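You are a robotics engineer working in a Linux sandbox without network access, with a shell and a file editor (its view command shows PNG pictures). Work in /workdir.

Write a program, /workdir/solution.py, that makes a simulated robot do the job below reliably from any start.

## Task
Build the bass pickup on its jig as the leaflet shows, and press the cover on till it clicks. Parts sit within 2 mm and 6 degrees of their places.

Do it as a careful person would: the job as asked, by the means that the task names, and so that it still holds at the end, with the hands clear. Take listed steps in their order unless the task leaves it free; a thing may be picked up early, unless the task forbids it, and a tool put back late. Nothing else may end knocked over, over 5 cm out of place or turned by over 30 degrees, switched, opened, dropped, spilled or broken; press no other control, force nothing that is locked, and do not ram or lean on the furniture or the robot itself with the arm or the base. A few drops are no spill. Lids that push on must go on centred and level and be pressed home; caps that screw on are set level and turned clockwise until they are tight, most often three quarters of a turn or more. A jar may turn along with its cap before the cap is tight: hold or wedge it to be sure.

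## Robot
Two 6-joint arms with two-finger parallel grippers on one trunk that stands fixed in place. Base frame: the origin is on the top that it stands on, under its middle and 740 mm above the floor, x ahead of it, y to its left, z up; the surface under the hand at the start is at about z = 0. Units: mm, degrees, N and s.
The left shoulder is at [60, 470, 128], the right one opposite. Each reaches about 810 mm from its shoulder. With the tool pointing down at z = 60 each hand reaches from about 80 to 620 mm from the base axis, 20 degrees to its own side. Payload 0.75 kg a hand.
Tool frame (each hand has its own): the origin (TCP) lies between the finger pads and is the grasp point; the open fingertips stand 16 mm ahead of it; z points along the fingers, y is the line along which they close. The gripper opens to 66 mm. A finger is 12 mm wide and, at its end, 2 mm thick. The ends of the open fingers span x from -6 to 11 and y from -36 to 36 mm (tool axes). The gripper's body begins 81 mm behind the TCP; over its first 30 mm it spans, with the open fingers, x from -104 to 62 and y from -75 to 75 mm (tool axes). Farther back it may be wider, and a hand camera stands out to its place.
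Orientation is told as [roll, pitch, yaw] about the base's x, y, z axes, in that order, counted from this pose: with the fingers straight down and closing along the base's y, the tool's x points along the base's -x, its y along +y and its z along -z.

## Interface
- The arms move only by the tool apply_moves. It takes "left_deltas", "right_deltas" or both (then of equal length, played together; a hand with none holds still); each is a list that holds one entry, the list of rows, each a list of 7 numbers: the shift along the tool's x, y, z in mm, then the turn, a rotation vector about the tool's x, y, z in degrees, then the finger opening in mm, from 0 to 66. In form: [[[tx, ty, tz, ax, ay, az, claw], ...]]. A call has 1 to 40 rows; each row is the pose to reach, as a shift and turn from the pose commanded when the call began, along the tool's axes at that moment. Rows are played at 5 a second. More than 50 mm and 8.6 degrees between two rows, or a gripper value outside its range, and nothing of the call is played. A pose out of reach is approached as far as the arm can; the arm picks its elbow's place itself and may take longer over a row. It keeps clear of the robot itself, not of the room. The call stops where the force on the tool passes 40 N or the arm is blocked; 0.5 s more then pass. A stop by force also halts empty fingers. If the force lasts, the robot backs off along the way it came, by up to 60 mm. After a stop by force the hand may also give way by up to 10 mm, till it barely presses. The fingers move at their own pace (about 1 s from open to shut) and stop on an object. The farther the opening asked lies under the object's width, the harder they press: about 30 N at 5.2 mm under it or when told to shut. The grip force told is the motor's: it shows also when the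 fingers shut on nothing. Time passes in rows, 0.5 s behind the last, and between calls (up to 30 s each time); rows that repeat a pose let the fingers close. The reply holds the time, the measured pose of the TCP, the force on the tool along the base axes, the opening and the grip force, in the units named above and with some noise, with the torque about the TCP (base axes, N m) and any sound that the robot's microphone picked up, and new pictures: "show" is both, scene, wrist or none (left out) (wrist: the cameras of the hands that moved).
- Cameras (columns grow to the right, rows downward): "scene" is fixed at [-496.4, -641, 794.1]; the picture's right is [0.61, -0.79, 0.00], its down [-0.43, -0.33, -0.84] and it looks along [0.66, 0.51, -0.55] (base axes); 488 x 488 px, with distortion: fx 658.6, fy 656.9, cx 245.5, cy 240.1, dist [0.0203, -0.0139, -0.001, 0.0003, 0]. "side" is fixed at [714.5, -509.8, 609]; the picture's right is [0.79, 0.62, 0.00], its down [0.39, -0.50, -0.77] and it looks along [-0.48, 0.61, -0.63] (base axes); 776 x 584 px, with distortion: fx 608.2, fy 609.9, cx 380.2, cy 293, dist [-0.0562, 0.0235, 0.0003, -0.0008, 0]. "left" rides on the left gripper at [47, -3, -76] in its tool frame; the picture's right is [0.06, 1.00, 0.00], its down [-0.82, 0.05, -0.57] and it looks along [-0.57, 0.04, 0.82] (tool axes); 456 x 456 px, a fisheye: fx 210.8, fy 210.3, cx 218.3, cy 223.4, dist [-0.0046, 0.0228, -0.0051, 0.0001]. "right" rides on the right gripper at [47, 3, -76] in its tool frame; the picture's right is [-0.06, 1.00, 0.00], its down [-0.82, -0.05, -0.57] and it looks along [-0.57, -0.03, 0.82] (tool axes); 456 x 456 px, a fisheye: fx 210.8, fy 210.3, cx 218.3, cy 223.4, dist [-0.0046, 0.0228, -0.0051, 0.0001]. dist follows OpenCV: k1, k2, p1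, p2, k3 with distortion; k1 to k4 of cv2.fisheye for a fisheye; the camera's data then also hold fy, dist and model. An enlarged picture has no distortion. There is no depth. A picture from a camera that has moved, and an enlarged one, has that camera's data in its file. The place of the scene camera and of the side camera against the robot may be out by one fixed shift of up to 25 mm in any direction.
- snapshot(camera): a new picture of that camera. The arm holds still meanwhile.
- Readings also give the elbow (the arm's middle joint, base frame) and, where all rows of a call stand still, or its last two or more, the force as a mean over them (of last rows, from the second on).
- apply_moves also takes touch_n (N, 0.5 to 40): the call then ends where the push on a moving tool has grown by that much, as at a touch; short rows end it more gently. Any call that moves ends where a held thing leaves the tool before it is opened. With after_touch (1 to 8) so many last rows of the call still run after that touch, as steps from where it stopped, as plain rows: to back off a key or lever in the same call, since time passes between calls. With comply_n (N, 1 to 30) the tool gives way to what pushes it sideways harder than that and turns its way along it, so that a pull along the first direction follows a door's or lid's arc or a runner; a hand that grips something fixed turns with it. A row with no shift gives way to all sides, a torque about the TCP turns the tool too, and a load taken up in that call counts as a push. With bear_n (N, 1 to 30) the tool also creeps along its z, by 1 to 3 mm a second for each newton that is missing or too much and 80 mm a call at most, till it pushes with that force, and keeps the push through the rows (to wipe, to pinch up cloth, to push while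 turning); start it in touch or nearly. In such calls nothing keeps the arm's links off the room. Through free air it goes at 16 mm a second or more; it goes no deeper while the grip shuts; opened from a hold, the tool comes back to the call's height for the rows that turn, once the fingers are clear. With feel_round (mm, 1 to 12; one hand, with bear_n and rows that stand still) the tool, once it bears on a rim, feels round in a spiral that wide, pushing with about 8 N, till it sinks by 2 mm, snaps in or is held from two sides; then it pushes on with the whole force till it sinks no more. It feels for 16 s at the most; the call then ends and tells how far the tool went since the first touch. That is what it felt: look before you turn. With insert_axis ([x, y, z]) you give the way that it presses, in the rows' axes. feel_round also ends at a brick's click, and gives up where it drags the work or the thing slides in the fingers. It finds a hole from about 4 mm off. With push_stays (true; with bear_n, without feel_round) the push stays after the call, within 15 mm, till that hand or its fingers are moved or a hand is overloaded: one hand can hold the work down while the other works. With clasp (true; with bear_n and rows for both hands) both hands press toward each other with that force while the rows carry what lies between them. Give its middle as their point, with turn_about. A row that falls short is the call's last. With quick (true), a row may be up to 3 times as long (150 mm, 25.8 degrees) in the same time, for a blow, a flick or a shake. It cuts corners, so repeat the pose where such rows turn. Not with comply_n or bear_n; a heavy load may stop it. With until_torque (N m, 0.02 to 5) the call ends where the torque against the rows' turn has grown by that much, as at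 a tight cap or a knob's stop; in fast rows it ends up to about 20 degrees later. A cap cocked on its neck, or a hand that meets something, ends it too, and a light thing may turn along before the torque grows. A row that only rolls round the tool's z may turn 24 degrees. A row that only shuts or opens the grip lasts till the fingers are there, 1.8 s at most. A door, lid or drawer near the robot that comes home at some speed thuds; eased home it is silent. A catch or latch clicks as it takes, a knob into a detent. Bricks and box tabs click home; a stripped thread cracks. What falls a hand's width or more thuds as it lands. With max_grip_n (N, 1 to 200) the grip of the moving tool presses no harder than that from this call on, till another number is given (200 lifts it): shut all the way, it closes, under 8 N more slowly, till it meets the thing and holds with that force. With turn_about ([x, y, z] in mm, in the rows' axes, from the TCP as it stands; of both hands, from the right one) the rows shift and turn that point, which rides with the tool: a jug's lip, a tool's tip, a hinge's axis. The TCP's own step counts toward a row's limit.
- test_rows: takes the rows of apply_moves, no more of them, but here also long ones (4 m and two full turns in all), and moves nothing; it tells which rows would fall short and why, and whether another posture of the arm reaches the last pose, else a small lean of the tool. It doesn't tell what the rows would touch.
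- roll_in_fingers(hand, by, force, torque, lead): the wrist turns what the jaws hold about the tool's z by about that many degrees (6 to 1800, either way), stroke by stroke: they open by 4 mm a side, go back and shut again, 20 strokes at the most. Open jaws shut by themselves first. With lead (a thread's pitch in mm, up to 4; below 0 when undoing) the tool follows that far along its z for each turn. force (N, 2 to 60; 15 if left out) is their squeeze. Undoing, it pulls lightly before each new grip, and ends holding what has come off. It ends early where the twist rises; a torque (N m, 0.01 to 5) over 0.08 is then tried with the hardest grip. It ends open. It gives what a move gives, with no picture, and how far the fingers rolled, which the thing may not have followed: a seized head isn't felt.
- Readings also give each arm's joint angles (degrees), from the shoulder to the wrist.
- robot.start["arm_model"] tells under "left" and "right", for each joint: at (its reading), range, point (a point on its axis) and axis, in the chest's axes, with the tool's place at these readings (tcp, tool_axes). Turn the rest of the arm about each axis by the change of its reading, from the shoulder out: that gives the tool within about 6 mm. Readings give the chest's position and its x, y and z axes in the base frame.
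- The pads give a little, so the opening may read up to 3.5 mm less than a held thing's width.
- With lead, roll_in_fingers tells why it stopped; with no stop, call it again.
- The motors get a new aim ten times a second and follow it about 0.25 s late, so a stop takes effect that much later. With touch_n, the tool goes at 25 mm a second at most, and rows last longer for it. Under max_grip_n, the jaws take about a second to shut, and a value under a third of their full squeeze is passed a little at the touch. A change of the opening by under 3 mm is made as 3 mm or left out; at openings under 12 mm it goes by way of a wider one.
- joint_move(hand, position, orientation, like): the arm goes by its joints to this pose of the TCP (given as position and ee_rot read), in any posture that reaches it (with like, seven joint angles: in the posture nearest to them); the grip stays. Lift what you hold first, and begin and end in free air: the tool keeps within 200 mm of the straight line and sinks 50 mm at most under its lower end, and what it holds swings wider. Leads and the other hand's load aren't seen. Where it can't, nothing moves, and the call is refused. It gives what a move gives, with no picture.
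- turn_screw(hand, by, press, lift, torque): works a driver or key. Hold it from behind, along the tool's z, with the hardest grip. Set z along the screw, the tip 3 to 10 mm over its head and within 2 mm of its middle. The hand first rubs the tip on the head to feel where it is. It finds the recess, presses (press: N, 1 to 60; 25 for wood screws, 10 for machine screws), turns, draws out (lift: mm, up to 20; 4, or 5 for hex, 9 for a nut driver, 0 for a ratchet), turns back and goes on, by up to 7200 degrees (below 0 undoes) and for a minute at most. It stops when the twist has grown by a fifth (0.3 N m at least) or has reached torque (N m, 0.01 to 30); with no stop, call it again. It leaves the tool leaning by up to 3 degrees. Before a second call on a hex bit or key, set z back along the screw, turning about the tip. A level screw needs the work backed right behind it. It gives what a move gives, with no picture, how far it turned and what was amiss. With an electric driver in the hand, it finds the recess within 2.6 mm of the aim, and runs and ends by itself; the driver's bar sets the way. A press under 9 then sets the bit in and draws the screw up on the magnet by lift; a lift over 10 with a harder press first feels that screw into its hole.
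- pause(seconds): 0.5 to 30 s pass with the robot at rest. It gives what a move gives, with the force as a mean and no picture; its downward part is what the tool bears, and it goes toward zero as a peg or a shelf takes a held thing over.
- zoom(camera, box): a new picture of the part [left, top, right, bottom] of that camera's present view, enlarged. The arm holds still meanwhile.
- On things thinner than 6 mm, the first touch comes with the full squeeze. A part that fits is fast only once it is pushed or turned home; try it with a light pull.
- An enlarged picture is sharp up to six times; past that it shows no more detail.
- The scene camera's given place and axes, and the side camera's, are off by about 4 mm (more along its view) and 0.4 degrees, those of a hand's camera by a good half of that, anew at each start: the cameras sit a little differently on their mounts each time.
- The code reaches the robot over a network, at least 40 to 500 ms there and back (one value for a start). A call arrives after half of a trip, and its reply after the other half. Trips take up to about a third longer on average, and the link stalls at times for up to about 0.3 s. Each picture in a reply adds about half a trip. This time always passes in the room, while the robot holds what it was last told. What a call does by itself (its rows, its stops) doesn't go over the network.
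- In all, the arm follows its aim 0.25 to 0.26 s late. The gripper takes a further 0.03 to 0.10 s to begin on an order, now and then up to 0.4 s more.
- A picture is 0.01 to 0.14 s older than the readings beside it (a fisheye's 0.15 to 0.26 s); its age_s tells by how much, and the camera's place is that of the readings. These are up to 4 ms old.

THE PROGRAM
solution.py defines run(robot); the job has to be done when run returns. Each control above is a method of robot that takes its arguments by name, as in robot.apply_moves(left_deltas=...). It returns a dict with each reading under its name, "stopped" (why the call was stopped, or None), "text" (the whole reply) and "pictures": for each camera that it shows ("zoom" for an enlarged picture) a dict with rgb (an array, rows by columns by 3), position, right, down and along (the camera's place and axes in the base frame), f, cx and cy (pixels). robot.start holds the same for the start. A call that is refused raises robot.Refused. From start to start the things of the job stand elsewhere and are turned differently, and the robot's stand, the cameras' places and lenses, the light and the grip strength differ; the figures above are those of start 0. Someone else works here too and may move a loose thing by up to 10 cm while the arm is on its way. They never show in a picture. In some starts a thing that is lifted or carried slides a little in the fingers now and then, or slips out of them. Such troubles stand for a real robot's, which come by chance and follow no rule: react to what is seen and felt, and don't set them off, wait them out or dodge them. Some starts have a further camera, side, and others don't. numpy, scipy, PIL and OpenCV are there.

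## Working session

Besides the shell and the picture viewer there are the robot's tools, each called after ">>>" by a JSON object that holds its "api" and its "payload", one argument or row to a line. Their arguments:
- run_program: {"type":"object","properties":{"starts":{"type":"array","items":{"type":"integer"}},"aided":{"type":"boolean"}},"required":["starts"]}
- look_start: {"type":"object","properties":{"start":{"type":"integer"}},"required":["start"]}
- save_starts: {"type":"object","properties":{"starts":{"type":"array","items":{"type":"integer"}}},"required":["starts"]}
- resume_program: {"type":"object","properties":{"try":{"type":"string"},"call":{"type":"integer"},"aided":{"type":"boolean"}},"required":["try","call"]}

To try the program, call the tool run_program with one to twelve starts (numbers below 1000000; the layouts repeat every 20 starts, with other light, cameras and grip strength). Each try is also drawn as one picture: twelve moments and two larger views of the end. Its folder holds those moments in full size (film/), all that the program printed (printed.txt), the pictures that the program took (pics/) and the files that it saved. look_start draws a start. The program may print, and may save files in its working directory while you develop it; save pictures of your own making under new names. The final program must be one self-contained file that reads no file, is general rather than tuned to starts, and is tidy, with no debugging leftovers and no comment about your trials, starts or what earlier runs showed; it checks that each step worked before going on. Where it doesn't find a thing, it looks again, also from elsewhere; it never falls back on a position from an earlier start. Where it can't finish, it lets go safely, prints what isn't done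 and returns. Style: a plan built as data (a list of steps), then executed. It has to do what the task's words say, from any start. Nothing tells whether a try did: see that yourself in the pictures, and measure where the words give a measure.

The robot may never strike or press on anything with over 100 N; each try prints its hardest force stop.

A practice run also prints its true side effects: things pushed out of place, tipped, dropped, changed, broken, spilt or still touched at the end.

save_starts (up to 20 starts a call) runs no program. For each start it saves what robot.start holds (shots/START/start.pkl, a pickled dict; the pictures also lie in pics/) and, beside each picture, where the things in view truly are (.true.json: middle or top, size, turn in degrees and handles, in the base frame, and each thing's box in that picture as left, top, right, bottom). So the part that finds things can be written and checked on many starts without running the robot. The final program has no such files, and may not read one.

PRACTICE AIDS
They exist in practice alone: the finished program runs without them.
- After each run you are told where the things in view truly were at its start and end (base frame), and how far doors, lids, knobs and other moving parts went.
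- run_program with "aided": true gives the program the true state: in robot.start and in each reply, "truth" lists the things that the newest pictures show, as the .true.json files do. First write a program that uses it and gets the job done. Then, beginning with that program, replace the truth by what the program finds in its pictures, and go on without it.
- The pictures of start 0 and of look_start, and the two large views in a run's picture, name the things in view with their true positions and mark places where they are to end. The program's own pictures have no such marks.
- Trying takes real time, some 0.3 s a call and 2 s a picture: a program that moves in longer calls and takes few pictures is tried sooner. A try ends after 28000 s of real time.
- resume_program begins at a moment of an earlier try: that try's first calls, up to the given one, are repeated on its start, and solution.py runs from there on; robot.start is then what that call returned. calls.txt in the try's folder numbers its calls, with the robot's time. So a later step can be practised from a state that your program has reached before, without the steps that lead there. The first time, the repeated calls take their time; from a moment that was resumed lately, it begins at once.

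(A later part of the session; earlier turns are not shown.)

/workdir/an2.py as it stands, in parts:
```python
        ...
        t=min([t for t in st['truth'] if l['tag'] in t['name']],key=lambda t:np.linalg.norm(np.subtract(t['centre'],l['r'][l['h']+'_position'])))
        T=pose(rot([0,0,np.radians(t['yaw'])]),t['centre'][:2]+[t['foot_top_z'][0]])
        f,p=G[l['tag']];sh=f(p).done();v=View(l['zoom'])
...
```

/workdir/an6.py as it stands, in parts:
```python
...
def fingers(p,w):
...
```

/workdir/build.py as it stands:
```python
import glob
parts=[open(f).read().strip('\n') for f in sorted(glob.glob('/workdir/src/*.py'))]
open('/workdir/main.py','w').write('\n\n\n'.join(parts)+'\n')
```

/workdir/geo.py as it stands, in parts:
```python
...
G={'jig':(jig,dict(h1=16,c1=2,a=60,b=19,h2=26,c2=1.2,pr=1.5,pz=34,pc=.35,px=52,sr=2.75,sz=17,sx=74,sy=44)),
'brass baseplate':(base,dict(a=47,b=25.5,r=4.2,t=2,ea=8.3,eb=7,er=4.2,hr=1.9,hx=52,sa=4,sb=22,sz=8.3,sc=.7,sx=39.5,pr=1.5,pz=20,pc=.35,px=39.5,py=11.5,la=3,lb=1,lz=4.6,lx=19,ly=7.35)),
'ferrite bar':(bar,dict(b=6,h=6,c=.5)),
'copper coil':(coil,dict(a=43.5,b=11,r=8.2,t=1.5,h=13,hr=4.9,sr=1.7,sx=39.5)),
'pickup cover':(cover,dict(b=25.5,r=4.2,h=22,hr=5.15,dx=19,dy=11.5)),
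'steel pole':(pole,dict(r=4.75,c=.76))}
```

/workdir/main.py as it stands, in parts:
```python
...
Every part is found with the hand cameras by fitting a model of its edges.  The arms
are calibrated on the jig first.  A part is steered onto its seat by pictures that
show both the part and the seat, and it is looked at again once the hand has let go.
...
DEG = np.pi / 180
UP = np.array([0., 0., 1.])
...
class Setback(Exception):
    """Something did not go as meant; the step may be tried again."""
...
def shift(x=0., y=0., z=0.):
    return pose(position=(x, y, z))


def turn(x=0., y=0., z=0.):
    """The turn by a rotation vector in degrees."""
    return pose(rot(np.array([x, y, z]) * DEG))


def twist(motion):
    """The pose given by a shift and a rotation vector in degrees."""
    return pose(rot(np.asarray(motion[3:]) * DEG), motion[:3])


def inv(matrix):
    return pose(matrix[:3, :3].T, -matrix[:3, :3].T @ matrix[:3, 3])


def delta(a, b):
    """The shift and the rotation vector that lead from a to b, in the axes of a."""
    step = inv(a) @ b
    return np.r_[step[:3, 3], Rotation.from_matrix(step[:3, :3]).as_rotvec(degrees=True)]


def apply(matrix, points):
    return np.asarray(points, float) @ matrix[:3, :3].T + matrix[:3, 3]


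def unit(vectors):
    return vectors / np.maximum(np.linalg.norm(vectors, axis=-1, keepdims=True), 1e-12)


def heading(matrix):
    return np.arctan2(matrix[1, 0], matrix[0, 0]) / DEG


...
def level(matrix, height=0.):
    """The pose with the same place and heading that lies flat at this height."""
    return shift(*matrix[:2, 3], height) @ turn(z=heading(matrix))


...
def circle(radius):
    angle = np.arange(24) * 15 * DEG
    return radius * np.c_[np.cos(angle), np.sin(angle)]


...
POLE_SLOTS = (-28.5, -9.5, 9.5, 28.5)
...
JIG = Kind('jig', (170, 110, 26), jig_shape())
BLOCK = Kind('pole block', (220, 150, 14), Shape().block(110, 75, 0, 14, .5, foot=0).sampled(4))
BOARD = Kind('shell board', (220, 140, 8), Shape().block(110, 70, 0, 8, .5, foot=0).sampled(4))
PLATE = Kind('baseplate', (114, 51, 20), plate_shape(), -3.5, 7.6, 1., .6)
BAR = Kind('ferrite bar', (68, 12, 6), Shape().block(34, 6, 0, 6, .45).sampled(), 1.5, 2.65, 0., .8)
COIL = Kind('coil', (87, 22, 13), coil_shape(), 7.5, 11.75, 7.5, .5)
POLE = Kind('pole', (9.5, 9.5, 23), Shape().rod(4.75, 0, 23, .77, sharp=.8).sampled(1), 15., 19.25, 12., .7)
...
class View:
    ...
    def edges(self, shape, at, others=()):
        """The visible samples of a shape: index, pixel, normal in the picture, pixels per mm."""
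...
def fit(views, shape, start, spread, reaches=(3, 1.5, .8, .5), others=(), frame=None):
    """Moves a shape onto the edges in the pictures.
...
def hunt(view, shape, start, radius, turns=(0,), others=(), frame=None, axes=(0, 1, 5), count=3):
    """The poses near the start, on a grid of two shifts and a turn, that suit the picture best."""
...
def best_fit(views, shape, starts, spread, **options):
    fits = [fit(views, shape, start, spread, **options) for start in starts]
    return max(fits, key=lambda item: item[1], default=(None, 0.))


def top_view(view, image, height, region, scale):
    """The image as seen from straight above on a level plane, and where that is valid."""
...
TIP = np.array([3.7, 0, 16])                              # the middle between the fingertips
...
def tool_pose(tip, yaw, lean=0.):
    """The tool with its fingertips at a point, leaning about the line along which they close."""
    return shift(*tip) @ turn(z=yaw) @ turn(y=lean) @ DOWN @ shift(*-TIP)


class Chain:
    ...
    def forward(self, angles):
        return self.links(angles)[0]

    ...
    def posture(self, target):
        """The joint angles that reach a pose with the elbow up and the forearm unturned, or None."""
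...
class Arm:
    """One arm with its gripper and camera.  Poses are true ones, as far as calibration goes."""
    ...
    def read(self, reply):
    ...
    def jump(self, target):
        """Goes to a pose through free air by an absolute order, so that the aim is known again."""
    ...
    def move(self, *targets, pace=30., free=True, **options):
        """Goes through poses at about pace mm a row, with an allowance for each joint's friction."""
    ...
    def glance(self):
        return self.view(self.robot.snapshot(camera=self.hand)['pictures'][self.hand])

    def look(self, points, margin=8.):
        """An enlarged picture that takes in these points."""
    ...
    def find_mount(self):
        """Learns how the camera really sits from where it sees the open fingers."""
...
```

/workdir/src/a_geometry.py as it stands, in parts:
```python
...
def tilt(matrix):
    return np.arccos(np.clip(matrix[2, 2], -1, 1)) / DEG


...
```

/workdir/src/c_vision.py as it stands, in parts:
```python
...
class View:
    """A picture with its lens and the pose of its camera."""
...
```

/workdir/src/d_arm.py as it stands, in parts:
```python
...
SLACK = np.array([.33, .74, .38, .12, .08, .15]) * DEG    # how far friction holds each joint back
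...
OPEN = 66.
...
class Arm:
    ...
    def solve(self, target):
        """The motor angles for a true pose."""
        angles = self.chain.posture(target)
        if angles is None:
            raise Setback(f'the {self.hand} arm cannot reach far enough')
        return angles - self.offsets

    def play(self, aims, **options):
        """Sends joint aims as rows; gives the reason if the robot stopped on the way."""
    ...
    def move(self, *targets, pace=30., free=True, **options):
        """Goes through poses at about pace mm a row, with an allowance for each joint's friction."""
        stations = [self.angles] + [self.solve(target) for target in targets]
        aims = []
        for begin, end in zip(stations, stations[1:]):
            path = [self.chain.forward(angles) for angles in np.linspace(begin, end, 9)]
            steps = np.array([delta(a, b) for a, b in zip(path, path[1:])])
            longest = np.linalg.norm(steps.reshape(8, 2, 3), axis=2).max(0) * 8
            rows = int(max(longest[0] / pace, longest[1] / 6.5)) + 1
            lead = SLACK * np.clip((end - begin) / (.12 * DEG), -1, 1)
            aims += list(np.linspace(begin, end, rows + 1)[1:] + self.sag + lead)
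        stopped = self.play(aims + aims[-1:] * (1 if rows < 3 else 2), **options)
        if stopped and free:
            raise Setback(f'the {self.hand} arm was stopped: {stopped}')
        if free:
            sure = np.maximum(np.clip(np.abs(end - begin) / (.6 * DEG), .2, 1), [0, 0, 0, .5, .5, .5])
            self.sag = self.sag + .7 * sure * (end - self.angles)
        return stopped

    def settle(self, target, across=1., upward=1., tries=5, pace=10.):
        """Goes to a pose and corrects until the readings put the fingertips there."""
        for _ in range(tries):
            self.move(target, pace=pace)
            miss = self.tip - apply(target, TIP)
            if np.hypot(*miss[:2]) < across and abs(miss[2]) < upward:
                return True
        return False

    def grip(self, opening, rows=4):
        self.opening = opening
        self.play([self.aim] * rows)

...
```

```bash
cd /workdir && cat > src/f_bench.py <<'E'
# ---------------------------------------------------------------- the bench: what lies where

@dataclass(eq=False)
class Thing:
    """A thing on the bench.  Once built in, its place is kept relative to its host."""
    kind: Kind
    place: np.ndarray
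    host: 'Thing' = None

    @property
    def pose(self):
        return self.place if self.host is None else self.host.pose @ self.place

    @pose.setter
    def pose(self, value):
        self.place = value if self.host is None else inv(self.host.pose) @ value

    @property
    def middle(self):
        return apply(self.pose, (0, 0, self.kind.size[2] / 2))

    def corners(self):
        a, b, height = self.kind.size
        return apply(self.pose, list(itertools.product((-a / 2, a / 2), (-b / 2, b / 2), (0, height))))

    def distance(self, points):
        """How far the points lie outside the thing's bounding box."""
        half = np.array(self.kind.size) / 2
        beyond = np.abs(apply(inv(self.pose), points) - half * UP) - half
        return np.linalg.norm(np.maximum(beyond, 0), axis=1) + np.minimum(beyond.max(1), 0)


def raised(at, height):
    return shift(z=height) @ at


def finger_points(opening):
    """Points on the outline of the fingers' ends, in the tool frame."""
    points = []
    for back in (0, 3, 6, 10, 15, 21, 28, 36):
        xs = np.linspace(-1.2 - .37 * back, 8.6 + .21 * back, 4)
        for x, y, side in itertools.product(xs, (.1 * back, 1.4 + .39 * back), (1, -1)):
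            points.append((x, side * (opening / 2 + y), 16 - back))
    return np.array(points)


def body_points():
    """Points on the roots of the fingers, the rail, the cameras and the wrist, in the tool frame."""
    boxes = (((-35, 22), (-55, 55), (-80, -42)), ((-45, 25), (-77, 77), (-108, -82)),
             ((35, 56), (-12, 12), (-97, -76)), ((-122, -65), (-26, 26), (-140, -93)),
             ((-45, 45), (-45, 45), (-240, -110)))
    return np.array([point for box in boxes
                     for point in itertools.product(*[np.linspace(*side, 3) for side in box])])


BODY = body_points()
TRAVEL_HEIGHT = 95.


class Bench:
    """The two arms and what is known of the things before them."""

    def __init__(self, robot):
        self.robot = robot
        self.arms = [Arm(robot, hand) for hand in ('left', 'right')]
        self.things = []
        self.jig = None
        self.leaflet = None

    def loose(self, kind):
        return [thing for thing in self.things if thing.kind is kind and thing.host is None]

    def others(self, thing, within=120.):
        """The shapes near a thing that may hide parts of it."""
        held = [arm.load for arm in self.arms]
        return [(other.kind.shape, other.pose) for other in self.things
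                if other is not thing and other not in held and other.kind not in (BLOCK, BOARD)
                and np.linalg.norm(other.middle - thing.middle) < within]

    def room(self, points, skip=()):
        """The least distance of the points from the known things."""
        middle = points.mean(0)
        span = np.linalg.norm(points - middle, axis=1).max() + 160
        return min([thing.distance(points).min() for thing in self.things
                    if thing not in skip and np.linalg.norm(thing.middle - middle) < span], default=99.)

    def body_room(self, tool):
        """The least distance of the hand's body from the table, the trunk, the leaflet and the things."""
        points = apply(tool, BODY)
        gaps = [points[:, 2].min(), np.hypot(*points[:, :2].T).min() - 50, self.room(points)]
        if self.leaflet is not None:
            gaps.append(leaflet_distance(self.leaflet, points).min())
        return min(gaps)

    def strain(self, arm, tool):
        """What speaks against a pose of the tool: 0 if nothing does, 100 or more if it is not to be had."""
        angles = arm.chain.posture(tool)
        if angles is None:
            return 1000.
        stretch = np.linalg.norm(apply(tool, arm.chain.wrist) - arm.chain.shoulder) / arm.chain.span
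        to_limit = np.minimum(angles - arm.chain.limits[:, 0], arm.chain.limits[:, 1] - angles).min() / DEG
        return (np.interp(stretch, (.88, .95, .975, .99), (0, 4, 20, 100))
                + np.interp(to_limit, (3, 8, 20), (100, 10, 0))
                + np.interp(angles[4] / DEG, (10, 20, 35), (100, 10, 0))
                + np.interp(self.body_room(tool), (3, 10, 25), (100, 10, 0)))

    def travel(self, arm, target):
        """Goes to a pose over the top of everything on the bench."""
        for other in self.arms:
            if other is not arm and np.linalg.norm(other.tip - apply(target, TIP)) < 330:
                self.park(other)
        here = arm.tool
        if np.linalg.norm(delta(here, target).reshape(2, 3) / [[45], [12]]) < 1:
            return arm.move(target, pace=15)
        over = [self.lifted(arm, at) for at in (here, target)]
        return arm.move(*over, target)

    @staticmethod
    def lifted(arm, tool):
        """The pose at travelling height over a pose, drawn in if the arm is too short for it."""
        tool = raised(tool, max(TRAVEL_HEIGHT - apply(tool, TIP)[2], 0))
        reach = apply(tool, arm.chain.wrist) - arm.chain.shoulder
        excess = max(np.linalg.norm(reach) - .96 * arm.chain.span, 0)
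        return shift(*-unit(reach[:2]) * excess) @ tool

    @staticmethod
    def rest_pose(arm):
        return tool_pose((270, 430 * arm.side, 170), -20 * arm.side)

    def park(self, arm):
        arm.move(self.lifted(arm, arm.tool), self.rest_pose(arm))

    def easiest(self, arm, tools):
        """The pose among these that suits the arm best, and its strain."""
        strains = [self.strain(arm, tool) for tool in tools]
        return tools[int(np.argmin(strains))], min(strains)
E
cat > src/e_finding.py <<'E'
# ---------------------------------------------------------------- finding things from afar

LEAFLET_WIDTH, LEAFLET_DEPTH, LEAFLET_HEIGHT = 420., 193., 265.


def leaflet_distance(at, points):
    """How far points lie outside the leaflet's stand; its frame is at its front foot, x backwards."""
    x, y, z = apply(inv(at), points).T
    slope = np.hypot(LEAFLET_DEPTH, LEAFLET_HEIGHT)
    return np.max([(z * LEAFLET_DEPTH - x * LEAFLET_HEIGHT) / slope, np.abs(y) - LEAFLET_WIDTH / 2,
                   z - LEAFLET_HEIGHT], axis=0)


def spot_jig(view):
    """The jig's pose in a wide picture from an arm that may not be calibrated yet, or None."""
    corner = view.pose[:2, 3] - 350
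    image, valid = top_view(view, view.rgb, 16, (corner, corner + 700), .5)
    red, green, blue = np.log(image.astype(np.float32) + 10).transpose(2, 0, 1)
    mask = ((blue - red > .45) & (blue - green > .2) & valid).astype(np.uint8)
    outlines, _ = cv2.findContours(mask, cv2.RETR_EXTERNAL, cv2.CHAIN_APPROX_SIMPLE)
    starts = []
    for blob in sorted(outlines, key=cv2.contourArea)[-4:]:
        middle, sides, angle = cv2.minAreaRect(blob)
        if 35 < max(sides) < 130 and min(sides) > 25:
            for extra in (0, 90):
                guess = shift(*corner + 2 * np.array(middle)) @ turn(z=angle + extra)
                starts += hunt(view, JIG.shape, guess, 30, turns=(-5, 0, 5), count=2)
    at, quality = best_fit([view], JIG.shape, starts, (30, 30, 30, 5, 5, 10),
                           reaches=(12, 9, 6, 4, 3, 2, 1.5))
    return at if quality > .55 else None
E
cat > src/g_calibration.py <<'E'
# ---------------------------------------------------------------- calibration

LOOKOUTS = ((300, 60), (250, 160), (330, -30), (220, 0))
# Views of the jig: the hand's turn from the arm's own bearing, its lean and the camera's distance.
CALIBRATION_VIEWS = ((0, -25, 190), (-65, -10, 165), (65, -10, 165), (0, -10, 240),
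                     (130, 15, 165), (-130, 15, 165), (180, 25, 200))


def bearing(arm, point):
    return np.arctan2(*(point[:2] - arm.chain.shoulder[:2])[::-1]) / DEG


def viewpoint(bench, arm, point, yaw, lean, distance):
    """A pose from which the camera sees a point above the fingertips, drawn in if need be."""
    tool = tool_pose((0, 0, 0), yaw, lean)
    camera = tool @ arm.mount
    sight = unit(camera[:3, 2] - .5 * camera[:3, 1])
    return bench.lifted(arm, shift(*point - sight * distance - camera[:3, 3]) @ tool)


def search_jig(bench, arm):
    """Looks for the jig from one place after another."""
    known = [] if bench.jig is None else [bench.jig.pose[:2, 3]]
    for place in known + list(LOOKOUTS):
        point = np.r_[place, 0]
        bench.travel(arm, viewpoint(bench, arm, point, bearing(arm, point), -15, 290))
        at = spot_jig(arm.glance())
        if at is not None:
            return at
    raise Setback('the jig is nowhere to be seen')


def sight_jig(bench, arm):
    """Pairs of the arm's angles and the jig's pose in the camera's frame, from several sides."""
    at, sightings = search_jig(bench, arm), []
    for yaw, lean, distance in CALIBRATION_VIEWS:
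        middle = np.r_[at[:2, 3], 16]
        tool = viewpoint(bench, arm, middle, bearing(arm, middle) + yaw, lean, distance)
        if bench.strain(arm, tool) > 50:
            continue
        bench.travel(arm, tool)
        seen = spot_jig(arm.glance())
        if seen is not None:
            view = arm.look(Thing(JIG, seen).corners(), 0)
            at, quality = fit([view], JIG.shape, seen, (10, 10, 10, 3, 3, 3))
            if quality > .6:
                sightings.append((arm, view.angles, inv(view.pose) @ at))
    return sightings


def calibrate(bench):
    """Finds the joints' offsets that make all views of the jig agree on one jig lying flat."""
    sightings = []
    for arm in bench.arms:
        sightings += sight_jig(bench, arm)
        bench.park(arm)
    if min(sum(arm is seer for seer, _, _ in sightings) for arm in bench.arms) < 3:
        raise Setback('the jig was seen from too few sides')

    def seen_jigs(offsets):
        return [arm.chain.forward(angles + offsets[arm.side < 0][:6] * DEG)
                @ turn(*offsets[arm.side < 0][6:]) @ arm.mount @ seen for arm, angles, seen in sightings]

    def misses(x):
        jig = first @ twist([*x[18:20], 0, 0, 0, x[20]])
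        return np.array([delta(jig, facing(seen, jig)) for seen in seen_jigs(x[:18].reshape(2, 9))])

    def residuals(x):
        return np.r_[(misses(x) / [.4, .4, .4, .2, .2, .2]).ravel(),
                     (x[:18].reshape(2, 9) / np.repeat([2, .2], [6, 3])).ravel()]

    first = level(seen_jigs(np.zeros((2, 9)))[0])
    x = least_squares(residuals, np.zeros(21)).x
    x = least_squares(residuals, x, loss='soft_l1').x
    dbg('cal', x[:9], x[9:18], 'rms', np.sqrt((misses(x) ** 2).mean(0)), len(sightings))  #DBG
    if np.abs(misses(x)[:, :3]).max() > 3:
        raise Setback('the views of the jig disagree')
    for arm, offsets in zip(bench.arms, x[:18].reshape(2, 9)):
        arm.offsets, arm.mount = offsets[:6] * DEG, turn(*offsets[6:]) @ arm.mount
    bench.jig = Thing(JIG, first @ twist([*x[18:20], 0, 0, 0, x[20]]))
    bench.things = [bench.jig]


def facing(at, like):
    """The pose of a thing whose ends are alike, turned to face the same way as another."""
    return at if at[:3, 0] @ like[:3, 0] >= 0 else at @ turn(z=180)


def get_ready(bench):
    """Takes both hands aside and lets each camera find its own fingers."""
    for arm in bench.arms:
        arm.jump(bench.rest_pose(arm))
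    for arm in bench.arms:
        for yaw in (0, 40, -40):
            arm.move(bench.rest_pose(arm) @ turn(z=yaw))
            if arm.find_mount():
                break
        else:
            raise Setback(f'the {arm.hand} camera does not see its fingers')
E
cat > devrun.py <<'E'
import pickle,sys,time,traceback,numpy as np,cv2
sys.path.insert(0,'/workdir')
import main as M
np.set_printoptions(precision=2,suppress=True,linewidth=200)
def slim(r):
    r=dict(r)
    if 'pictures' in r: r['pictures']={k:{a:b for a,b in p.items()} for k,p in r['pictures'].items()}
    return r
class Rec:
    def __init__(s,robot):
        s.robot=robot;s.start=robot.start;s.Refused=robot.Refused;s.n=0;s.t=0;s.f=open('rec.pkl','wb');pickle.dump(slim(robot.start),s.f)
        s.truth=robot.start.get('truth',[])
    def __getattr__(s,name):
        def call(**k):
            r=getattr(s.robot,name)(**k);s.n+=1;s.t=r.get('t',s.t)
            pickle.dump((name,k,slim(r)),s.f)
            if r.get('truth'): s.truth=r['truth']
            if r.get('stopped') or 'sound' in r.get('text','') or 'click' in r.get('text',''): dbg('!!',r.get('stopped'),[l for l in r['text'].split('\n') if not l.startswith(('left_','right_','chest'))])
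            return r
        return call
R=[None];LOG=[None];FITS=[]
def dbg(*a):
    print('[%d %.0fs]'%(R[0].n,R[0].t),*[np.round(x,2) if isinstance(x,float) else x for x in a],file=LOG[0],flush=True)
def show(view,*items,tag=''):
    im=cv2.resize(view.rgb[...,::-1],None,fx=1.5,fy=1.5,interpolation=cv2.INTER_CUBIC).copy()
    for (shape,at,others),col in zip(items,[(255,0,255),(0,255,255),(0,0,255),(255,255,0)]*9):
        for p in view.edges(shape,at,others)[1]: cv2.circle(im,tuple(np.round(((p+.5)*1.5-.5)*16).astype(int)),10,col,-1,cv2.LINE_AA,4)
    cv2.imwrite('o%04d_%s.jpg'%(R[0].n,tag),im)
M.dbg=dbg;M.show=show
def start(robot):
    R[0]=Rec(robot);LOG[0]=open('dbg.txt','w');return R[0]
def save_state(bench,name,extra=None):
    arms=[{k:v for k,v in a.__dict__.items() if k not in('robot','reply')} for a in bench.arms]
    pickle.dump((arms,{k:v for k,v in bench.__dict__.items() if k not in('robot','arms')},extra),open(name,'wb'))
def true_things(bench,truth):
    K={'brass baseplate':M.PLATE,'ferrite bar':M.BAR,'copper coil':M.COIL,'steel pole':M.POLE,'pickup cover':M.COVER,'pole block':M.BLOCK,'shell board':M.BOARD}
    for t in truth:
        if t['name'] in K and t['tilt']==0:
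            k=K[t['name']];bench.things.append(M.Thing(k,M.shift(*t['centre'][:2],t['foot_top_z'][0])@M.turn(z=t['yaw']+(90 if k in(M.BLOCK,M.BOARD) else 0))))
        if 'leaflet' in t['name']: bench.leaflet=M.shift(*t['centre'][:2])@M.turn(z=t['yaw']+90)@M.shift(-96.5)
E
cat > src/h_survey.py <<'E'
# ---------------------------------------------------------------- surveying the bench

# Places on the table at which a camera is aimed, for the left arm and for the right one.
SURVEY = (((190, 200), (300, 170), (380, 240), (270, 300)),
          ((130, -130), (250, -100), (380, -120), (390, -240), (270, -260), (140, -260)))


def survey_views(bench):
    views = []
    for arm, places in zip(bench.arms, SURVEY):
        for place in places:
            point = np.r_[place, 0]
            tools = [viewpoint(bench, arm, point, yaw, 0, 200) for yaw in (0, -30, 30, -60, 60)]
            bench.travel(arm, bench.easiest(arm, tools)[0])
            views.append(arm.glance())
        bench.park(arm)
    return views
E
cat > solution.py <<'E'
import sys
sys.path.insert(0,'/workdir')
from devrun import *
def run(robot):
    robot=start(robot);b=M.Bench(robot)
    M.get_ready(b)
    for a in b.arms: dbg('mount',M.delta(np.eye(4),a.told_mount),M.delta(np.eye(4),a.told_mount@M.inv(a.mount)),'sag',a.sag/M.DEG)
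    M.calibrate(b);dbg('jig',b.jig.pose[:2,3],M.heading(b.jig.pose))
    for a in b.arms: dbg('sag',a.sag/M.DEG)
    views=M.survey_views(b);dbg('end')
    save_state(b,'state.pkl',views)
    print(open('dbg.txt').read())
E
python build.py; python -c "import devrun"
```

```text
(no output)
```

>>> {"api": "run_program", "payload": {
  "starts": [1,16],
  "aided": true
}}

```text
start 1: the program crashed; ended at 94 s after 50 calls; force stops 0; side effects: none; picture: runs/012_start1/film.png
truly, at the start (base frame, mm): pickup jig middle [302.0, 42.0, 17.0], turned -82.0 degrees; brass baseplate middle [267.0, 238.0, 26.0], turned -89.0 degrees; ferrite bar middle [327.0, 239.0, 19.0], turned -89.0 degrees; copper coil middle [292.0, -104.0, 21.0], turned 29.0 degrees; copper coil middle [417.0, -111.0, 21.0], turned 85.0 degrees; steel pole middle [379.0, -77.0, 12.0], turned 17.0 degrees; steel pole middle [438.0, -255.0, 12.0], turned 14.0 degrees; steel pole middle [209.0, -82.0, 12.0], turned -80.0 degrees; steel pole middle [250.0, -219.0, 18.0], turned -90.0 degrees; steel pole middle [377.0, -249.0, 12.0], turned 120.0 degrees; steel pole middle [343.0, -250.0, 12.0], turned -50.0 degrees; steel pole middle [292.0, -183.0, 18.0], turned -90.0 degrees; steel pole middle [292.0, -219.0, 18.0], turned -90.0 degrees; pickup cover middle [395.0, 239.0, 19.0], turned -89.0 degrees; shell board middle [322.0, 239.0, 8.0], turned -89.0 degrees; pole block middle [320.0, -165.0, 7.0], turned -90.0 degrees
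truly, at the end (base frame, mm): pickup jig middle [302.0, 42.0, 17.0], turned -82.0 degrees; brass baseplate middle [267.0, 238.0, 26.0], turned -89.0 degrees; ferrite bar middle [327.0, 239.0, 19.0], turned -89.0 degrees; copper coil middle [292.0, -104.0, 21.0], turned 29.0 degrees; copper coil middle [417.0, -111.0, 21.0], turned 85.0 degrees; steel pole middle [379.0, -77.0, 12.0], turned 17.0 degrees; steel pole middle [438.0, -255.0, 12.0], turned 14.0 degrees; steel pole middle [209.0, -82.0, 12.0], turned -80.0 degrees; steel pole middle [250.0, -219.0, 18.0], turned -90.0 degrees; steel pole middle [377.0, -249.0, 12.0], turned 120.0 degrees; steel pole middle [343.0, -250.0, 12.0], turned -50.0 degrees; steel pole middle [292.0, -183.0, 18.0], turned -90.0 degrees; steel pole middle [292.0, -219.0, 18.0], turned -90.0 degrees; pickup cover middle [395.0, 239.0, 19.0], turned -89.0 degrees; shell board middle [322.0, 239.0, 8.0], turned -89.0 degrees; pole block middle [320.0, -165.0, 7.0], turned -90.0 degrees
Traceback (most recent call last):
  File "solution.py", line 8, in run
    M.calibrate(b);dbg('jig',b.jig.pose[:2,3],M.heading(b.jig.pose))
    ~~~~~~~~~~~^^^
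  File "/workdir/main.py", line 878, in calibrate
    first = level(seen_jigs(np.zeros((2, 9)))[0])
                  ~~~~~~~~~^^^^^^^^^^^^^^^^^^
  File "/workdir/main.py", line 867, in seen_jigs
    return [arm.chain.forward(angles + offsets[arm.side < 0][:6] * DEG)
                              ~~~~~~~^~~~~~~~~~~~~~~~~~~~~~~~~~~~~~~~~
ValueError: operands could not be broadcast together with shapes (6,) (0,2,9)

start 16: the program crashed; ended at 89 s after 46 calls; force stops 0; side effects: none; picture: runs/012_start16/film.png
truly, at the start (base frame, mm): pickup jig middle [237.0, 42.0, 17.0], turned 53.0 degrees; brass baseplate middle [264.0, 244.0, 26.0], turned -88.0 degrees; ferrite bar middle [324.0, 246.0, 19.0], turned -88.0 degrees; copper coil middle [348.0, -165.0, 21.0], turned -90.0 degrees; copper coil middle [403.0, -165.0, 21.0], turned -90.0 degrees; steel pole middle [252.0, -80.0, 12.0], turned -176.0 degrees; steel pole middle [422.0, -256.0, 12.0], turned -170.0 degrees; steel pole middle [198.0, -81.0, 12.0], turned 53.0 degrees; steel pole middle [250.0, -219.0, 18.0], turned -90.0 degrees; steel pole middle [284.0, -251.0, 12.0], turned 96.0 degrees; steel pole middle [292.0, -147.0, 18.0], turned -90.0 degrees; steel pole middle [292.0, -183.0, 18.0], turned -90.0 degrees; steel pole middle [347.0, -251.0, 12.0], turned -14.0 degrees; pickup cover middle [393.0, 289.0, 19.0], turned 137.0 degrees; pole block middle [320.0, -165.0, 7.0], turned -90.0 degrees; shell board middle [319.0, 246.0, 8.0], turned -88.0 degrees
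truly, at the end (base frame, mm): pickup jig middle [237.0, 42.0, 17.0], turned 53.0 degrees; brass baseplate middle [264.0, 244.0, 26.0], turned -88.0 degrees; ferrite bar middle [324.0, 246.0, 19.0], turned -88.0 degrees; copper coil middle [348.0, -165.0, 21.0], turned -90.0 degrees; copper coil middle [403.0, -165.0, 21.0], turned -90.0 degrees; steel pole middle [252.0, -80.0, 12.0], turned -176.0 degrees; steel pole middle [422.0, -256.0, 12.0], turned -170.0 degrees; steel pole middle [198.0, -81.0, 12.0], turned 53.0 degrees; steel pole middle [250.0, -219.0, 18.0], turned -90.0 degrees; steel pole middle [284.0, -251.0, 12.0], turned 96.0 degrees; steel pole middle [292.0, -147.0, 18.0], turned -90.0 degrees; steel pole middle [292.0, -183.0, 18.0], turned -90.0 degrees; steel pole middle [347.0, -251.0, 12.0], turned -14.0 degrees; pickup cover middle [393.0, 289.0, 19.0], turned 137.0 degrees; shell board middle [319.0, 246.0, 8.0], turned -88.0 degrees; pole block middle [320.0, -165.0, 7.0], turned -90.0 degrees
Traceback (most recent call last):
  File "solution.py", line 8, in run
    M.calibrate(b);dbg('jig',b.jig.pose[:2,3],M.heading(b.jig.pose))
    ~~~~~~~~~~~^^^
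  File "/workdir/main.py", line 878, in calibrate
    first = level(seen_jigs(np.zeros((2, 9)))[0])
                  ~~~~~~~~~^^^^^^^^^^^^^^^^^^
  File "/workdir/main.py", line 867, in seen_jigs
    return [arm.chain.forward(angles + offsets[arm.side < 0][:6] * DEG)
                              ~~~~~~~^~~~~~~~~~~~~~~~~~~~~~~~~~~~~~~~~
ValueError: operands could not be broadcast together with shapes (6,) (0,2,9)
```

```bash
cd /workdir && python - <<'E'
s=open('src/g_calibration.py').read()
s=s.replace("""        return [arm.chain.forward(angles + offsets[arm.side < 0][:6] * DEG)
                @ turn(*offsets[arm.side < 0][6:]) @ arm.mount @ seen for arm, angles, seen in sightings]
""","""        own = dict(zip(bench.arms, offsets))
        return [arm.chain.forward(angles + own[arm][:6] * DEG) @ turn(*own[arm][6:]) @ arm.mount @ seen
                for arm, angles, seen in sightings]
""")
open('src/g_calibration.py','w').write(s)
E
cat > replay.py <<'E'
# python replay.py runs/NNN_startS [solution.py] : feeds recorded replies to the present code (output in /tmp/rp)
import pickle,sys,os,runpy,shutil
def load(run):
    f=open(run+'/rec.pkl','rb');L=[]
    try:
        while 1: L.append(pickle.load(f))
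    except (EOFError,pickle.UnpicklingError): pass
    return L
class End(BaseException): pass
class Fake:
    class Refused(Exception): pass
    def __init__(s,L): s.start=L[0];s.L=L;s.i=0
    def __getattr__(s,name):
        def call(**k):
            s.i+=1
            if s.i>=len(s.L): raise End('end of record')
            if s.L[s.i][0]!=name: raise End(f'diverged at {s.i}: {name} vs {s.L[s.i][0]}')
            return s.L[s.i][2]
        return call
if __name__=='__main__':
    L=load(sys.argv[1]);sol=os.path.abspath(sys.argv[2] if len(sys.argv)>2 else 'solution.py')
    shutil.rmtree('/tmp/rp',ignore_errors=True);os.makedirs('/tmp/rp');os.chdir('/tmp/rp')
    try: runpy.run_path(sol)['run'](Fake(L))
    except End as e: print(e)
E
python build.py; time python replay.py runs/012_start1; cat /tmp/rp/dbg.txt;  python replay.py runs/012_start16; cat /tmp/rp/dbg.txt; ls -la runs/012_start1
```

```text
end of record
[6 7s] mount [ 46.3   -2.1  -75.74 -28.15 -26.5   83.58] [-0.5   1.36 -0.08  0.05 -0.01 -0.07] sag [-0.01 -0.48 -0.03 -0.02 -0.01 -0.  ]
[6 7s] mount [ 46.99   2.64 -74.85 -26.87 -28.56  90.13] [ 2.26 -2.59 -0.34  0.07 -0.06 -0.11] sag [ 0.02 -0.5  -0.   -0.02 -0.04  0.1 ]
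[50 94s] cal [ 0.23 -0.05 -0.15  0.89  0.61  0.49  0.06 -0.2  -0.  ] [ 0.04 -0.4   0.43 -1.18  1.75 -1.71 -0.21  0.24 -0.01] rms [0.31 0.25 0.2  0.29 0.11 0.05] 12
[50 94s] jig [297.47  39.13] 98.08
[50 94s] sag [-0.37 -0.11 -0.59 -0.07 -0.05 -0.27]
[50 94s] sag [ 0.12 -0.54  0.06 -0.03 -0.44  0.  ]
end of record
[6 9s] mount [ 46.54  -2.09 -75.88 -28.17 -26.38  83.53] [-1.36 -0.04 -0.17  0.   -0.04  0.01] sag [ 0.03 -0.53 -0.02 -0.04 -0.05  0.07]
[6 9s] mount [ 46.79   2.31 -75.25 -26.96 -28.44  90.13] [ 0.22 -0.49 -3.77 -0.01 -0.01  0.01] sag [-0.11 -0.59 -0.04  0.08  0.01 -0.21]
[46 89s] cal [-0.01  0.61 -0.84 -0.16 -0.04 -1.81 -0.06  0.01  0.01] [-0.98  0.31 -0.02  1.56  0.12 -0.64 -0.07 -0.14 -0.01] rms [0.3  0.35 0.25 0.19 0.13 0.06] 11
[46 89s] jig [241.57  41.86] 52.92
[46 89s] sag [-0.08 -0.13 -0.54  0.03 -0.08  0.12]
[46 89s] sag [ 0.25 -0.28 -0.37 -0.03 -0.13  0.22]
total 21560
drwxr-xr-x  4 agent agent     4096 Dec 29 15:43 .
drwxr-xr-x 17 agent agent     4096 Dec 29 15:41 ..
-rw-r--r--  1 agent agent      957 Jan  1  1970 calls.txt
-rw-r--r--  1 agent agent      274 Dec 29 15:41 dbg.txt
drwxr-xr-x  2 agent agent     4096 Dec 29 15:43 film
-rw-r--r--  1 agent agent  1055186 Jan  1  1970 film.png
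drwxr-xr-x  2 agent agent     4096 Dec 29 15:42 pics
-rw-r--r--  1 agent agent      795 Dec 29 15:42 printed.txt
-rw-r--r--  1 agent agent 20985729 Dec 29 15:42 rec.pkl
-rw-r--r--  1 agent agent      490 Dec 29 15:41 solution.py
real	0m6.895s
user	0m6.555s
sys	0m0.321s
```

```bash
cd /workdir && python - <<'E'
s=open('src/d_arm.py').read()
old=s[s.index("        stations = [self.angles]"):s.index("    def settle")]
new='''        stations = [self.angles] + [self.solve(target) for target in targets]
        aims = []
        for begin, end in zip(stations, stations[1:]):
            path = [self.chain.forward(angles) for angles in np.linspace(begin, end, 9)]
            steps = np.array([delta(a, b) for a, b in zip(path, path[1:])])
            longest = np.linalg.norm(steps.reshape(8, 2, 3), axis=2).max(0) * 8
            rows = int(max(longest[0] / pace, longest[1] / 6.5)) + 1
            shares = np.arange(1, rows + 1) / rows
            if end is stations[-1]:
                shares = np.r_[shares[:-1], 1 - np.array([.5, .2, .05, 0]) / rows]
            lead = SLACK * np.clip((end - begin) / (.12 * DEG), -1, 1)
            aims += list(begin + np.outer(shares, end - begin) + self.sag + lead)
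        stopped = self.play(aims, **options)
        dbg2('move', self.hand, free, begin, end, self.angles, self.aim, self.sag)  #DBG
        if stopped and free:
            raise Setback(f'the {self.hand} arm was stopped: {stopped}')
        if free:
            sure = np.maximum(np.clip(np.abs(end - begin) / (.6 * DEG), .2, 1), [0, 0, 0, .5, .5, .5])
            self.sag = self.sag + .6 * sure * (end - self.angles)
        return stopped

'''
s=s.replace(old,new)
open('src/d_arm.py','w').write(s)
s=open('devrun.py').read()
s=s.replace("M.dbg=dbg;","MOV=[]\ndef dbg2(*a): pickle.dump((R[0].n,)+a,MOV[0]);MOV[0].flush()\nM.dbg2=dbg2;M.dbg=dbg;").replace("LOG[0]=open('dbg.txt','w');","LOG[0]=open('dbg.txt','w');MOV[:]=[open('mov.pkl','wb')];")
open('devrun.py','w').write(s)
E
cat > src/i_handling.py <<'E'
# ---------------------------------------------------------------- taking a part

@dataclass
class Grasp:
    """How a part is taken: the arm, the tool's pose in the part's frame, and the opening before."""
    arm: Arm
    tool: np.ndarray
    opening: float
    pick_turn: np.ndarray    # which of the part's like poses it is taken in
    place_turn: np.ndarray   # and which it is put down in
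    cost: float


def like_turns(kind):
    """The turns after which a part looks the same."""
    return [turn(z=angle) for angle in range(0, 360, 30 if kind is POLE else 180)]


def plan_grasp(bench, thing, goal, arms):
    """The best way to take a part so that the same hand can set it down at the goal."""
    kind, best = thing.kind, None
    for arm, lean in itertools.product(arms, (0, -10, 10, -20, 20, -30, 30)):
        tool = tool_pose((0, 0, kind.grip_height), 0, lean)
        turns = like_turns(kind)
        placing = [bench.strain(arm, raised(goal @ like @ tool, kind.entry)) for like in turns]
        picking = []
        for like in turns:
            at = thing.pose @ like @ tool
            strain = bench.strain(arm, at)
            for gap in (5, 3.5, 2.5):
                opening = kind.size[1] + 2 * gap
                room = bench.room(apply(at, finger_points(opening)), [thing])
                picking.append((strain + np.interp(room, (-1, 1, 4), (60, 10, 0)) + 2 * (5 - gap), opening, like))
        cost, opening, like = min(picking, key=lambda item: item[0])
        cost += min(placing) + abs(lean) * .15 + max(lean, 0) * .1
        if best is None or cost < best.cost:
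            best = Grasp(arm, tool, opening, like, turns[int(np.argmin(placing))], cost)
    return best


def measure(bench, arm, thing, radius):
    """Looks closely at a loose part and corrects its pose; tells how far it was off."""
    view = arm.look(thing.corners(), radius + 4)
    others, shape = bench.others(thing), thing.kind.shape
    spread = (5, 5, .3, .2, .2, .01) if thing.kind is POLE else (5, 5, 1, 1, 1, 4)
    starts = hunt(view, shape, thing.pose, radius, (0,) if thing.kind is POLE else (-4, 0, 4), others)
    at, quality = best_fit([view], shape, starts, spread, others=others)
    dbg('measure', thing.kind.name, quality, delta(thing.pose, at))  #DBG
    show(view, (shape, at, others), tag='measure')  #DBG
    if quality < .4:
        raise Setback(f'the {thing.kind.name} is not where it was seen')
    moved = np.linalg.norm(at[:3, 3] - thing.pose[:3, 3])
    thing.pose = at
    return moved


def take(bench, thing, grasp):
    """Picks a part up; gives its pose in the tool's frame."""
    arm, kind = grasp.arm, thing.kind
    thing.pose = thing.pose @ grasp.pick_turn
    above = kind.size[2] - kind.grip_height if kind is not PLATE else 8
    arm.opening = OPEN
    bench.travel(arm, raised(thing.pose @ grasp.tool, above + 22))
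    measure(bench, arm, thing, 14)
    arm.opening = grasp.opening
    tool = thing.pose @ grasp.tool
    arm.settle(raised(tool, above + 4), 1., 2.)
    arm.settle(tool, .8, .8, 4, 5)
    dbg('at grasp', delta(tool, arm.tool))  #DBG
    arm.grip(0., 7)
    dbg('closed', arm.width, delta(tool, arm.tool))  #DBG
    if not kind.size[1] - 4.5 < arm.width < kind.size[1] + 1.5:
        raise Setback(f'the fingers missed the {kind.name}')
    arm.load = thing
    held = inv(arm.tool) @ thing.pose
    arm.move(raised(arm.tool, 30), pace=6)
    return held
E
cat > src/j_seating.py <<'E'
# ---------------------------------------------------------------- seating a part

def sight_held(view, kind, held, radius=3.):
    """The pose in the tool's frame of the part in the fingers, and how well it fits."""
    start, pads = view.tool @ held, view.tool @ shift(*TIP - 4 * UP)
    starts = [start] + hunt(view, kind.shape, start, radius, (-4, 0, 4), frame=pads, axes=(0, 2, 4), count=2)
    at, quality = best_fit([view], kind.shape, starts, (2, .7, 2, 1, 4, 1), frame=pads,
                           reaches=(1.5, 1, .6, .4))
    return inv(view.tool) @ at, quality


def sight_work(bench, view, host, radius):
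    """Corrects the pose of the jig, and that of the host on it, by a picture."""
    jig = bench.jig
    others = bench.others(jig)
    starts = [jig.pose]
    if radius:
        starts += hunt(view, JIG.shape, jig.pose, radius, (-2, 0, 2), others, count=2)
    at, quality = best_fit([view], JIG.shape, starts, (3, 3, 1, .5, .5, 2), others=others,
                           reaches=(3, 1.5, .8, .5) if radius else (1.5, .8, .5))
    dbg(' jig', quality, delta(jig.pose, at))  #DBG
    if quality < .4:
        raise Setback('the jig is not where it was')
    jig.pose = at
    if host is not jig:
        at, quality = fit([view], host.kind.shape, host.pose, (.5, .5, .1, .05, .05, .4),
                          (1, .6, .4), bench.others(host))
        dbg(' host', quality, delta(host.pose, at))  #DBG
        host.pose = at


def sight(bench, arm, host, seat, held, radius=0.):
    """Looks at the held part and its seat; gives its pose in the tool and as seen from the seat."""
    thing = arm.load
    thing.pose = arm.tool @ held
    around = Thing(host.kind if thing.kind is POLE else PLATE, host.pose)
    view = arm.look(np.vstack([thing.corners(), around.corners()]), 12)
    before = held
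    held, quality = sight_held(view, thing.kind, held)
    dbg(' held', quality, delta(before, held))  #DBG
    thing.pose = view.tool @ held
    shown = [(thing.kind.shape, thing.pose, ())]  #DBG
    blockers = list(view.blockers)  #DBG
    view.blockers.append((thing.kind.shape, inv(view.pose) @ thing.pose))
    sight_work(bench, view, host, radius)
    view.blockers = blockers  #DBG
    own = [(thing.kind.shape, thing.pose)]  #DBG
    show(view, *shown, (JIG.shape, bench.jig.pose, bench.others(bench.jig) + own), *[(host.kind.shape, host.pose, bench.others(host) + own)] * (host is not bench.jig), tag='sight')  #DBG
    off = delta(host.pose @ seat, thing.pose)
    dbg('sight', off, 'F', arm.force)  #DBG
    return held, off


def seat_part(bench, arm, host, seat, held):
    """Brings the held part down onto its seat on the host and lets it go."""
    thing = arm.load
    kind = thing.kind

    def over(height):
        return host.pose @ seat @ shift(z=height) @ inv(held)

    bench.travel(arm, over(kind.entry + 14))
    held, off = sight(bench, arm, host, seat, held, 10)
    for attempt in range(12):
        arm.settle(over(kind.entry + 3), kind.play, 1.2, 4)
        held, off = sight(bench, arm, host, seat, held)
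        if np.hypot(*off[:2]) > 1.5 * kind.play:
            continue
        arm.move(over(max(kind.entry - 4.5, -1.5)), pace=2.5, free=False)
        held, off = sight(bench, arm, host, seat, held)
        if off[2] < kind.entry - 2:
            break
    else:
        raise Setback(f'the {kind.name} does not go onto its seat')
    dbg('IN', kind.name, attempt)  #DBG
    arm.move(raised(arm.tool, kind.release - off[2]), pace=2.5, free=False)
    held, off = sight(bench, arm, host, seat, held)
    arm.grip(kind.size[1] + 6)
    arm.load = None
    thing.host, thing.place = host, seat
    arm.move(raised(arm.tool, 35), pace=6)
    arm.grip(OPEN, 3)
    view = arm.look(bench.jig.corners(), 0)
    sight_work(bench, view, host, 3)
    at, quality = fit([view], kind.shape, thing.pose, (1, 1, 3, 2, 2, 1), others=bench.others(thing))
    show(view, (kind.shape, at, bench.others(thing)), tag='check')  #DBG
    dbg('CHECK', kind.name, quality, delta(thing.pose, at))  #DBG
E
cat > solution.py <<'E'
import sys
sys.path.insert(0,'/workdir')
from devrun import *
def run(robot):
    robot=start(robot);b=M.Bench(robot)
    M.get_ready(b)
    M.calibrate(b);dbg('jig',b.jig.pose[:2,3],M.heading(b.jig.pose))
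    views=M.survey_views(b);save_state(b,'state.pkl',views)
    true_things(b,robot.start['truth'])
    for a in b.arms:
        for yaw in(40,-40):
            a.move(b.rest_pose(a)@M.turn(z=yaw),show='wrist');dbg(M.delta(a.told_mount,M.inv(a.told)@M.View(a.reply['pictures'][a.hand]).pose))
    def put(kind,host,seat,arm):
        t=b.loose(kind)[0];g=M.plan_grasp(b,t,host.pose@seat,[arm]);dbg('GRASP',kind.name,g.cost,g.opening,M.tilt(g.tool))
        held=M.take(b,t,g);M.seat_part(b,arm,host,seat@g.place_turn,held);return t
    L,Rr=b.arms
    try:
        p=put(M.PLATE,b.jig,M.shift(z=26),L)
        put(M.BAR,p,M.shift(z=2),L)
        cs=[put(M.COIL,p,M.shift(0,y,8.25),Rr) for y in M.COIL_ROWS]
        for x in M.POLE_SLOTS[:3]: put(M.POLE,cs[0],M.shift(x,0,-6.25),Rr)
    except M.Setback as e: print(e)
E
python build.py; python replay.py runs/012_start1
```

```text
end of record
```

>>> {"api": "run_program", "payload": {
  "starts": [18],
  "aided": true
}}

```text
start 18: the program ran to its end; ended at 324 s after 187 calls; force stops 1, the hardest at 42 N; side effects: pu magnet is still touched; pu coil0 is still touched; picture: runs/013_start18/film.png
truly, at the start (base frame, mm): pickup jig middle [346.0, 52.0, 17.0], turned -64.0 degrees; brass baseplate middle [265.0, 240.0, 26.0], turned -90.0 degrees; ferrite bar middle [325.0, 240.0, 19.0], turned -90.0 degrees; copper coil middle [348.0, -165.0, 21.0], turned -90.0 degrees; copper coil middle [419.0, -196.0, 21.0], turned -104.0 degrees; steel pole middle [198.0, -120.0, 12.0], turned 6.0 degrees; steel pole middle [383.0, -78.0, 12.0], turned 102.0 degrees; steel pole middle [220.0, -77.0, 12.0], turned -26.0 degrees; steel pole middle [193.0, -197.0, 12.0], turned 59.0 degrees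; steel pole middle [292.0, -111.0, 18.0], turned -90.0 degrees; steel pole middle [292.0, -147.0, 18.0], turned -90.0 degrees; steel pole middle [292.0, -183.0, 18.0], turned -90.0 degrees; steel pole middle [292.0, -219.0, 18.0], turned -90.0 degrees; pickup cover middle [408.0, 227.0, 19.0], turned -70.0 degrees; pickup leaflet middle [566.0, 50.0, 133.0], turned -92.0 degrees; shell board middle [320.0, 240.0, 8.0], turned -90.0 degrees
truly, at the end (base frame, mm): pickup jig middle [346.0, 52.0, 17.0], turned -63.0 degrees; brass baseplate middle [346.0, 52.0, 36.0], turned -63.0 degrees; ferrite bar middle [346.0, 52.0, 31.0], turned -63.0 degrees; copper coil middle [356.0, 56.0, 41.0], turned 117.0 degrees; copper coil middle [419.0, -196.0, 21.0], turned -104.0 degrees; steel pole middle [198.0, -120.0, 12.0], turned 6.0 degrees; steel pole middle [383.0, -78.0, 12.0], turned 102.0 degrees; steel pole middle [220.0, -77.0, 12.0], turned -26.0 degrees; steel pole middle [193.0, -197.0, 12.0], turned 59.0 degrees; steel pole middle [292.0, -111.0, 18.0], turned -90.0 degrees; steel pole middle [292.0, -147.0, 18.0], turned -90.0 degrees; steel pole middle [292.0, -183.0, 18.0], turned -90.0 degrees; steel pole middle [292.0, -219.0, 18.0], turned -90.0 degrees; pickup cover middle [408.0, 227.0, 19.0], turned -70.0 degrees; shell board middle [320.0, 240.0, 8.0], turned -90.0 degrees; pickup leaflet middle [566.0, 50.0, 133.0], turned -92.0 degrees
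the right arm was stopped: stopped in row 5 (right hand): the force on the tool passed its limit at 42 N (the readings are from after the stop); the commanded pose is now the measured one
```

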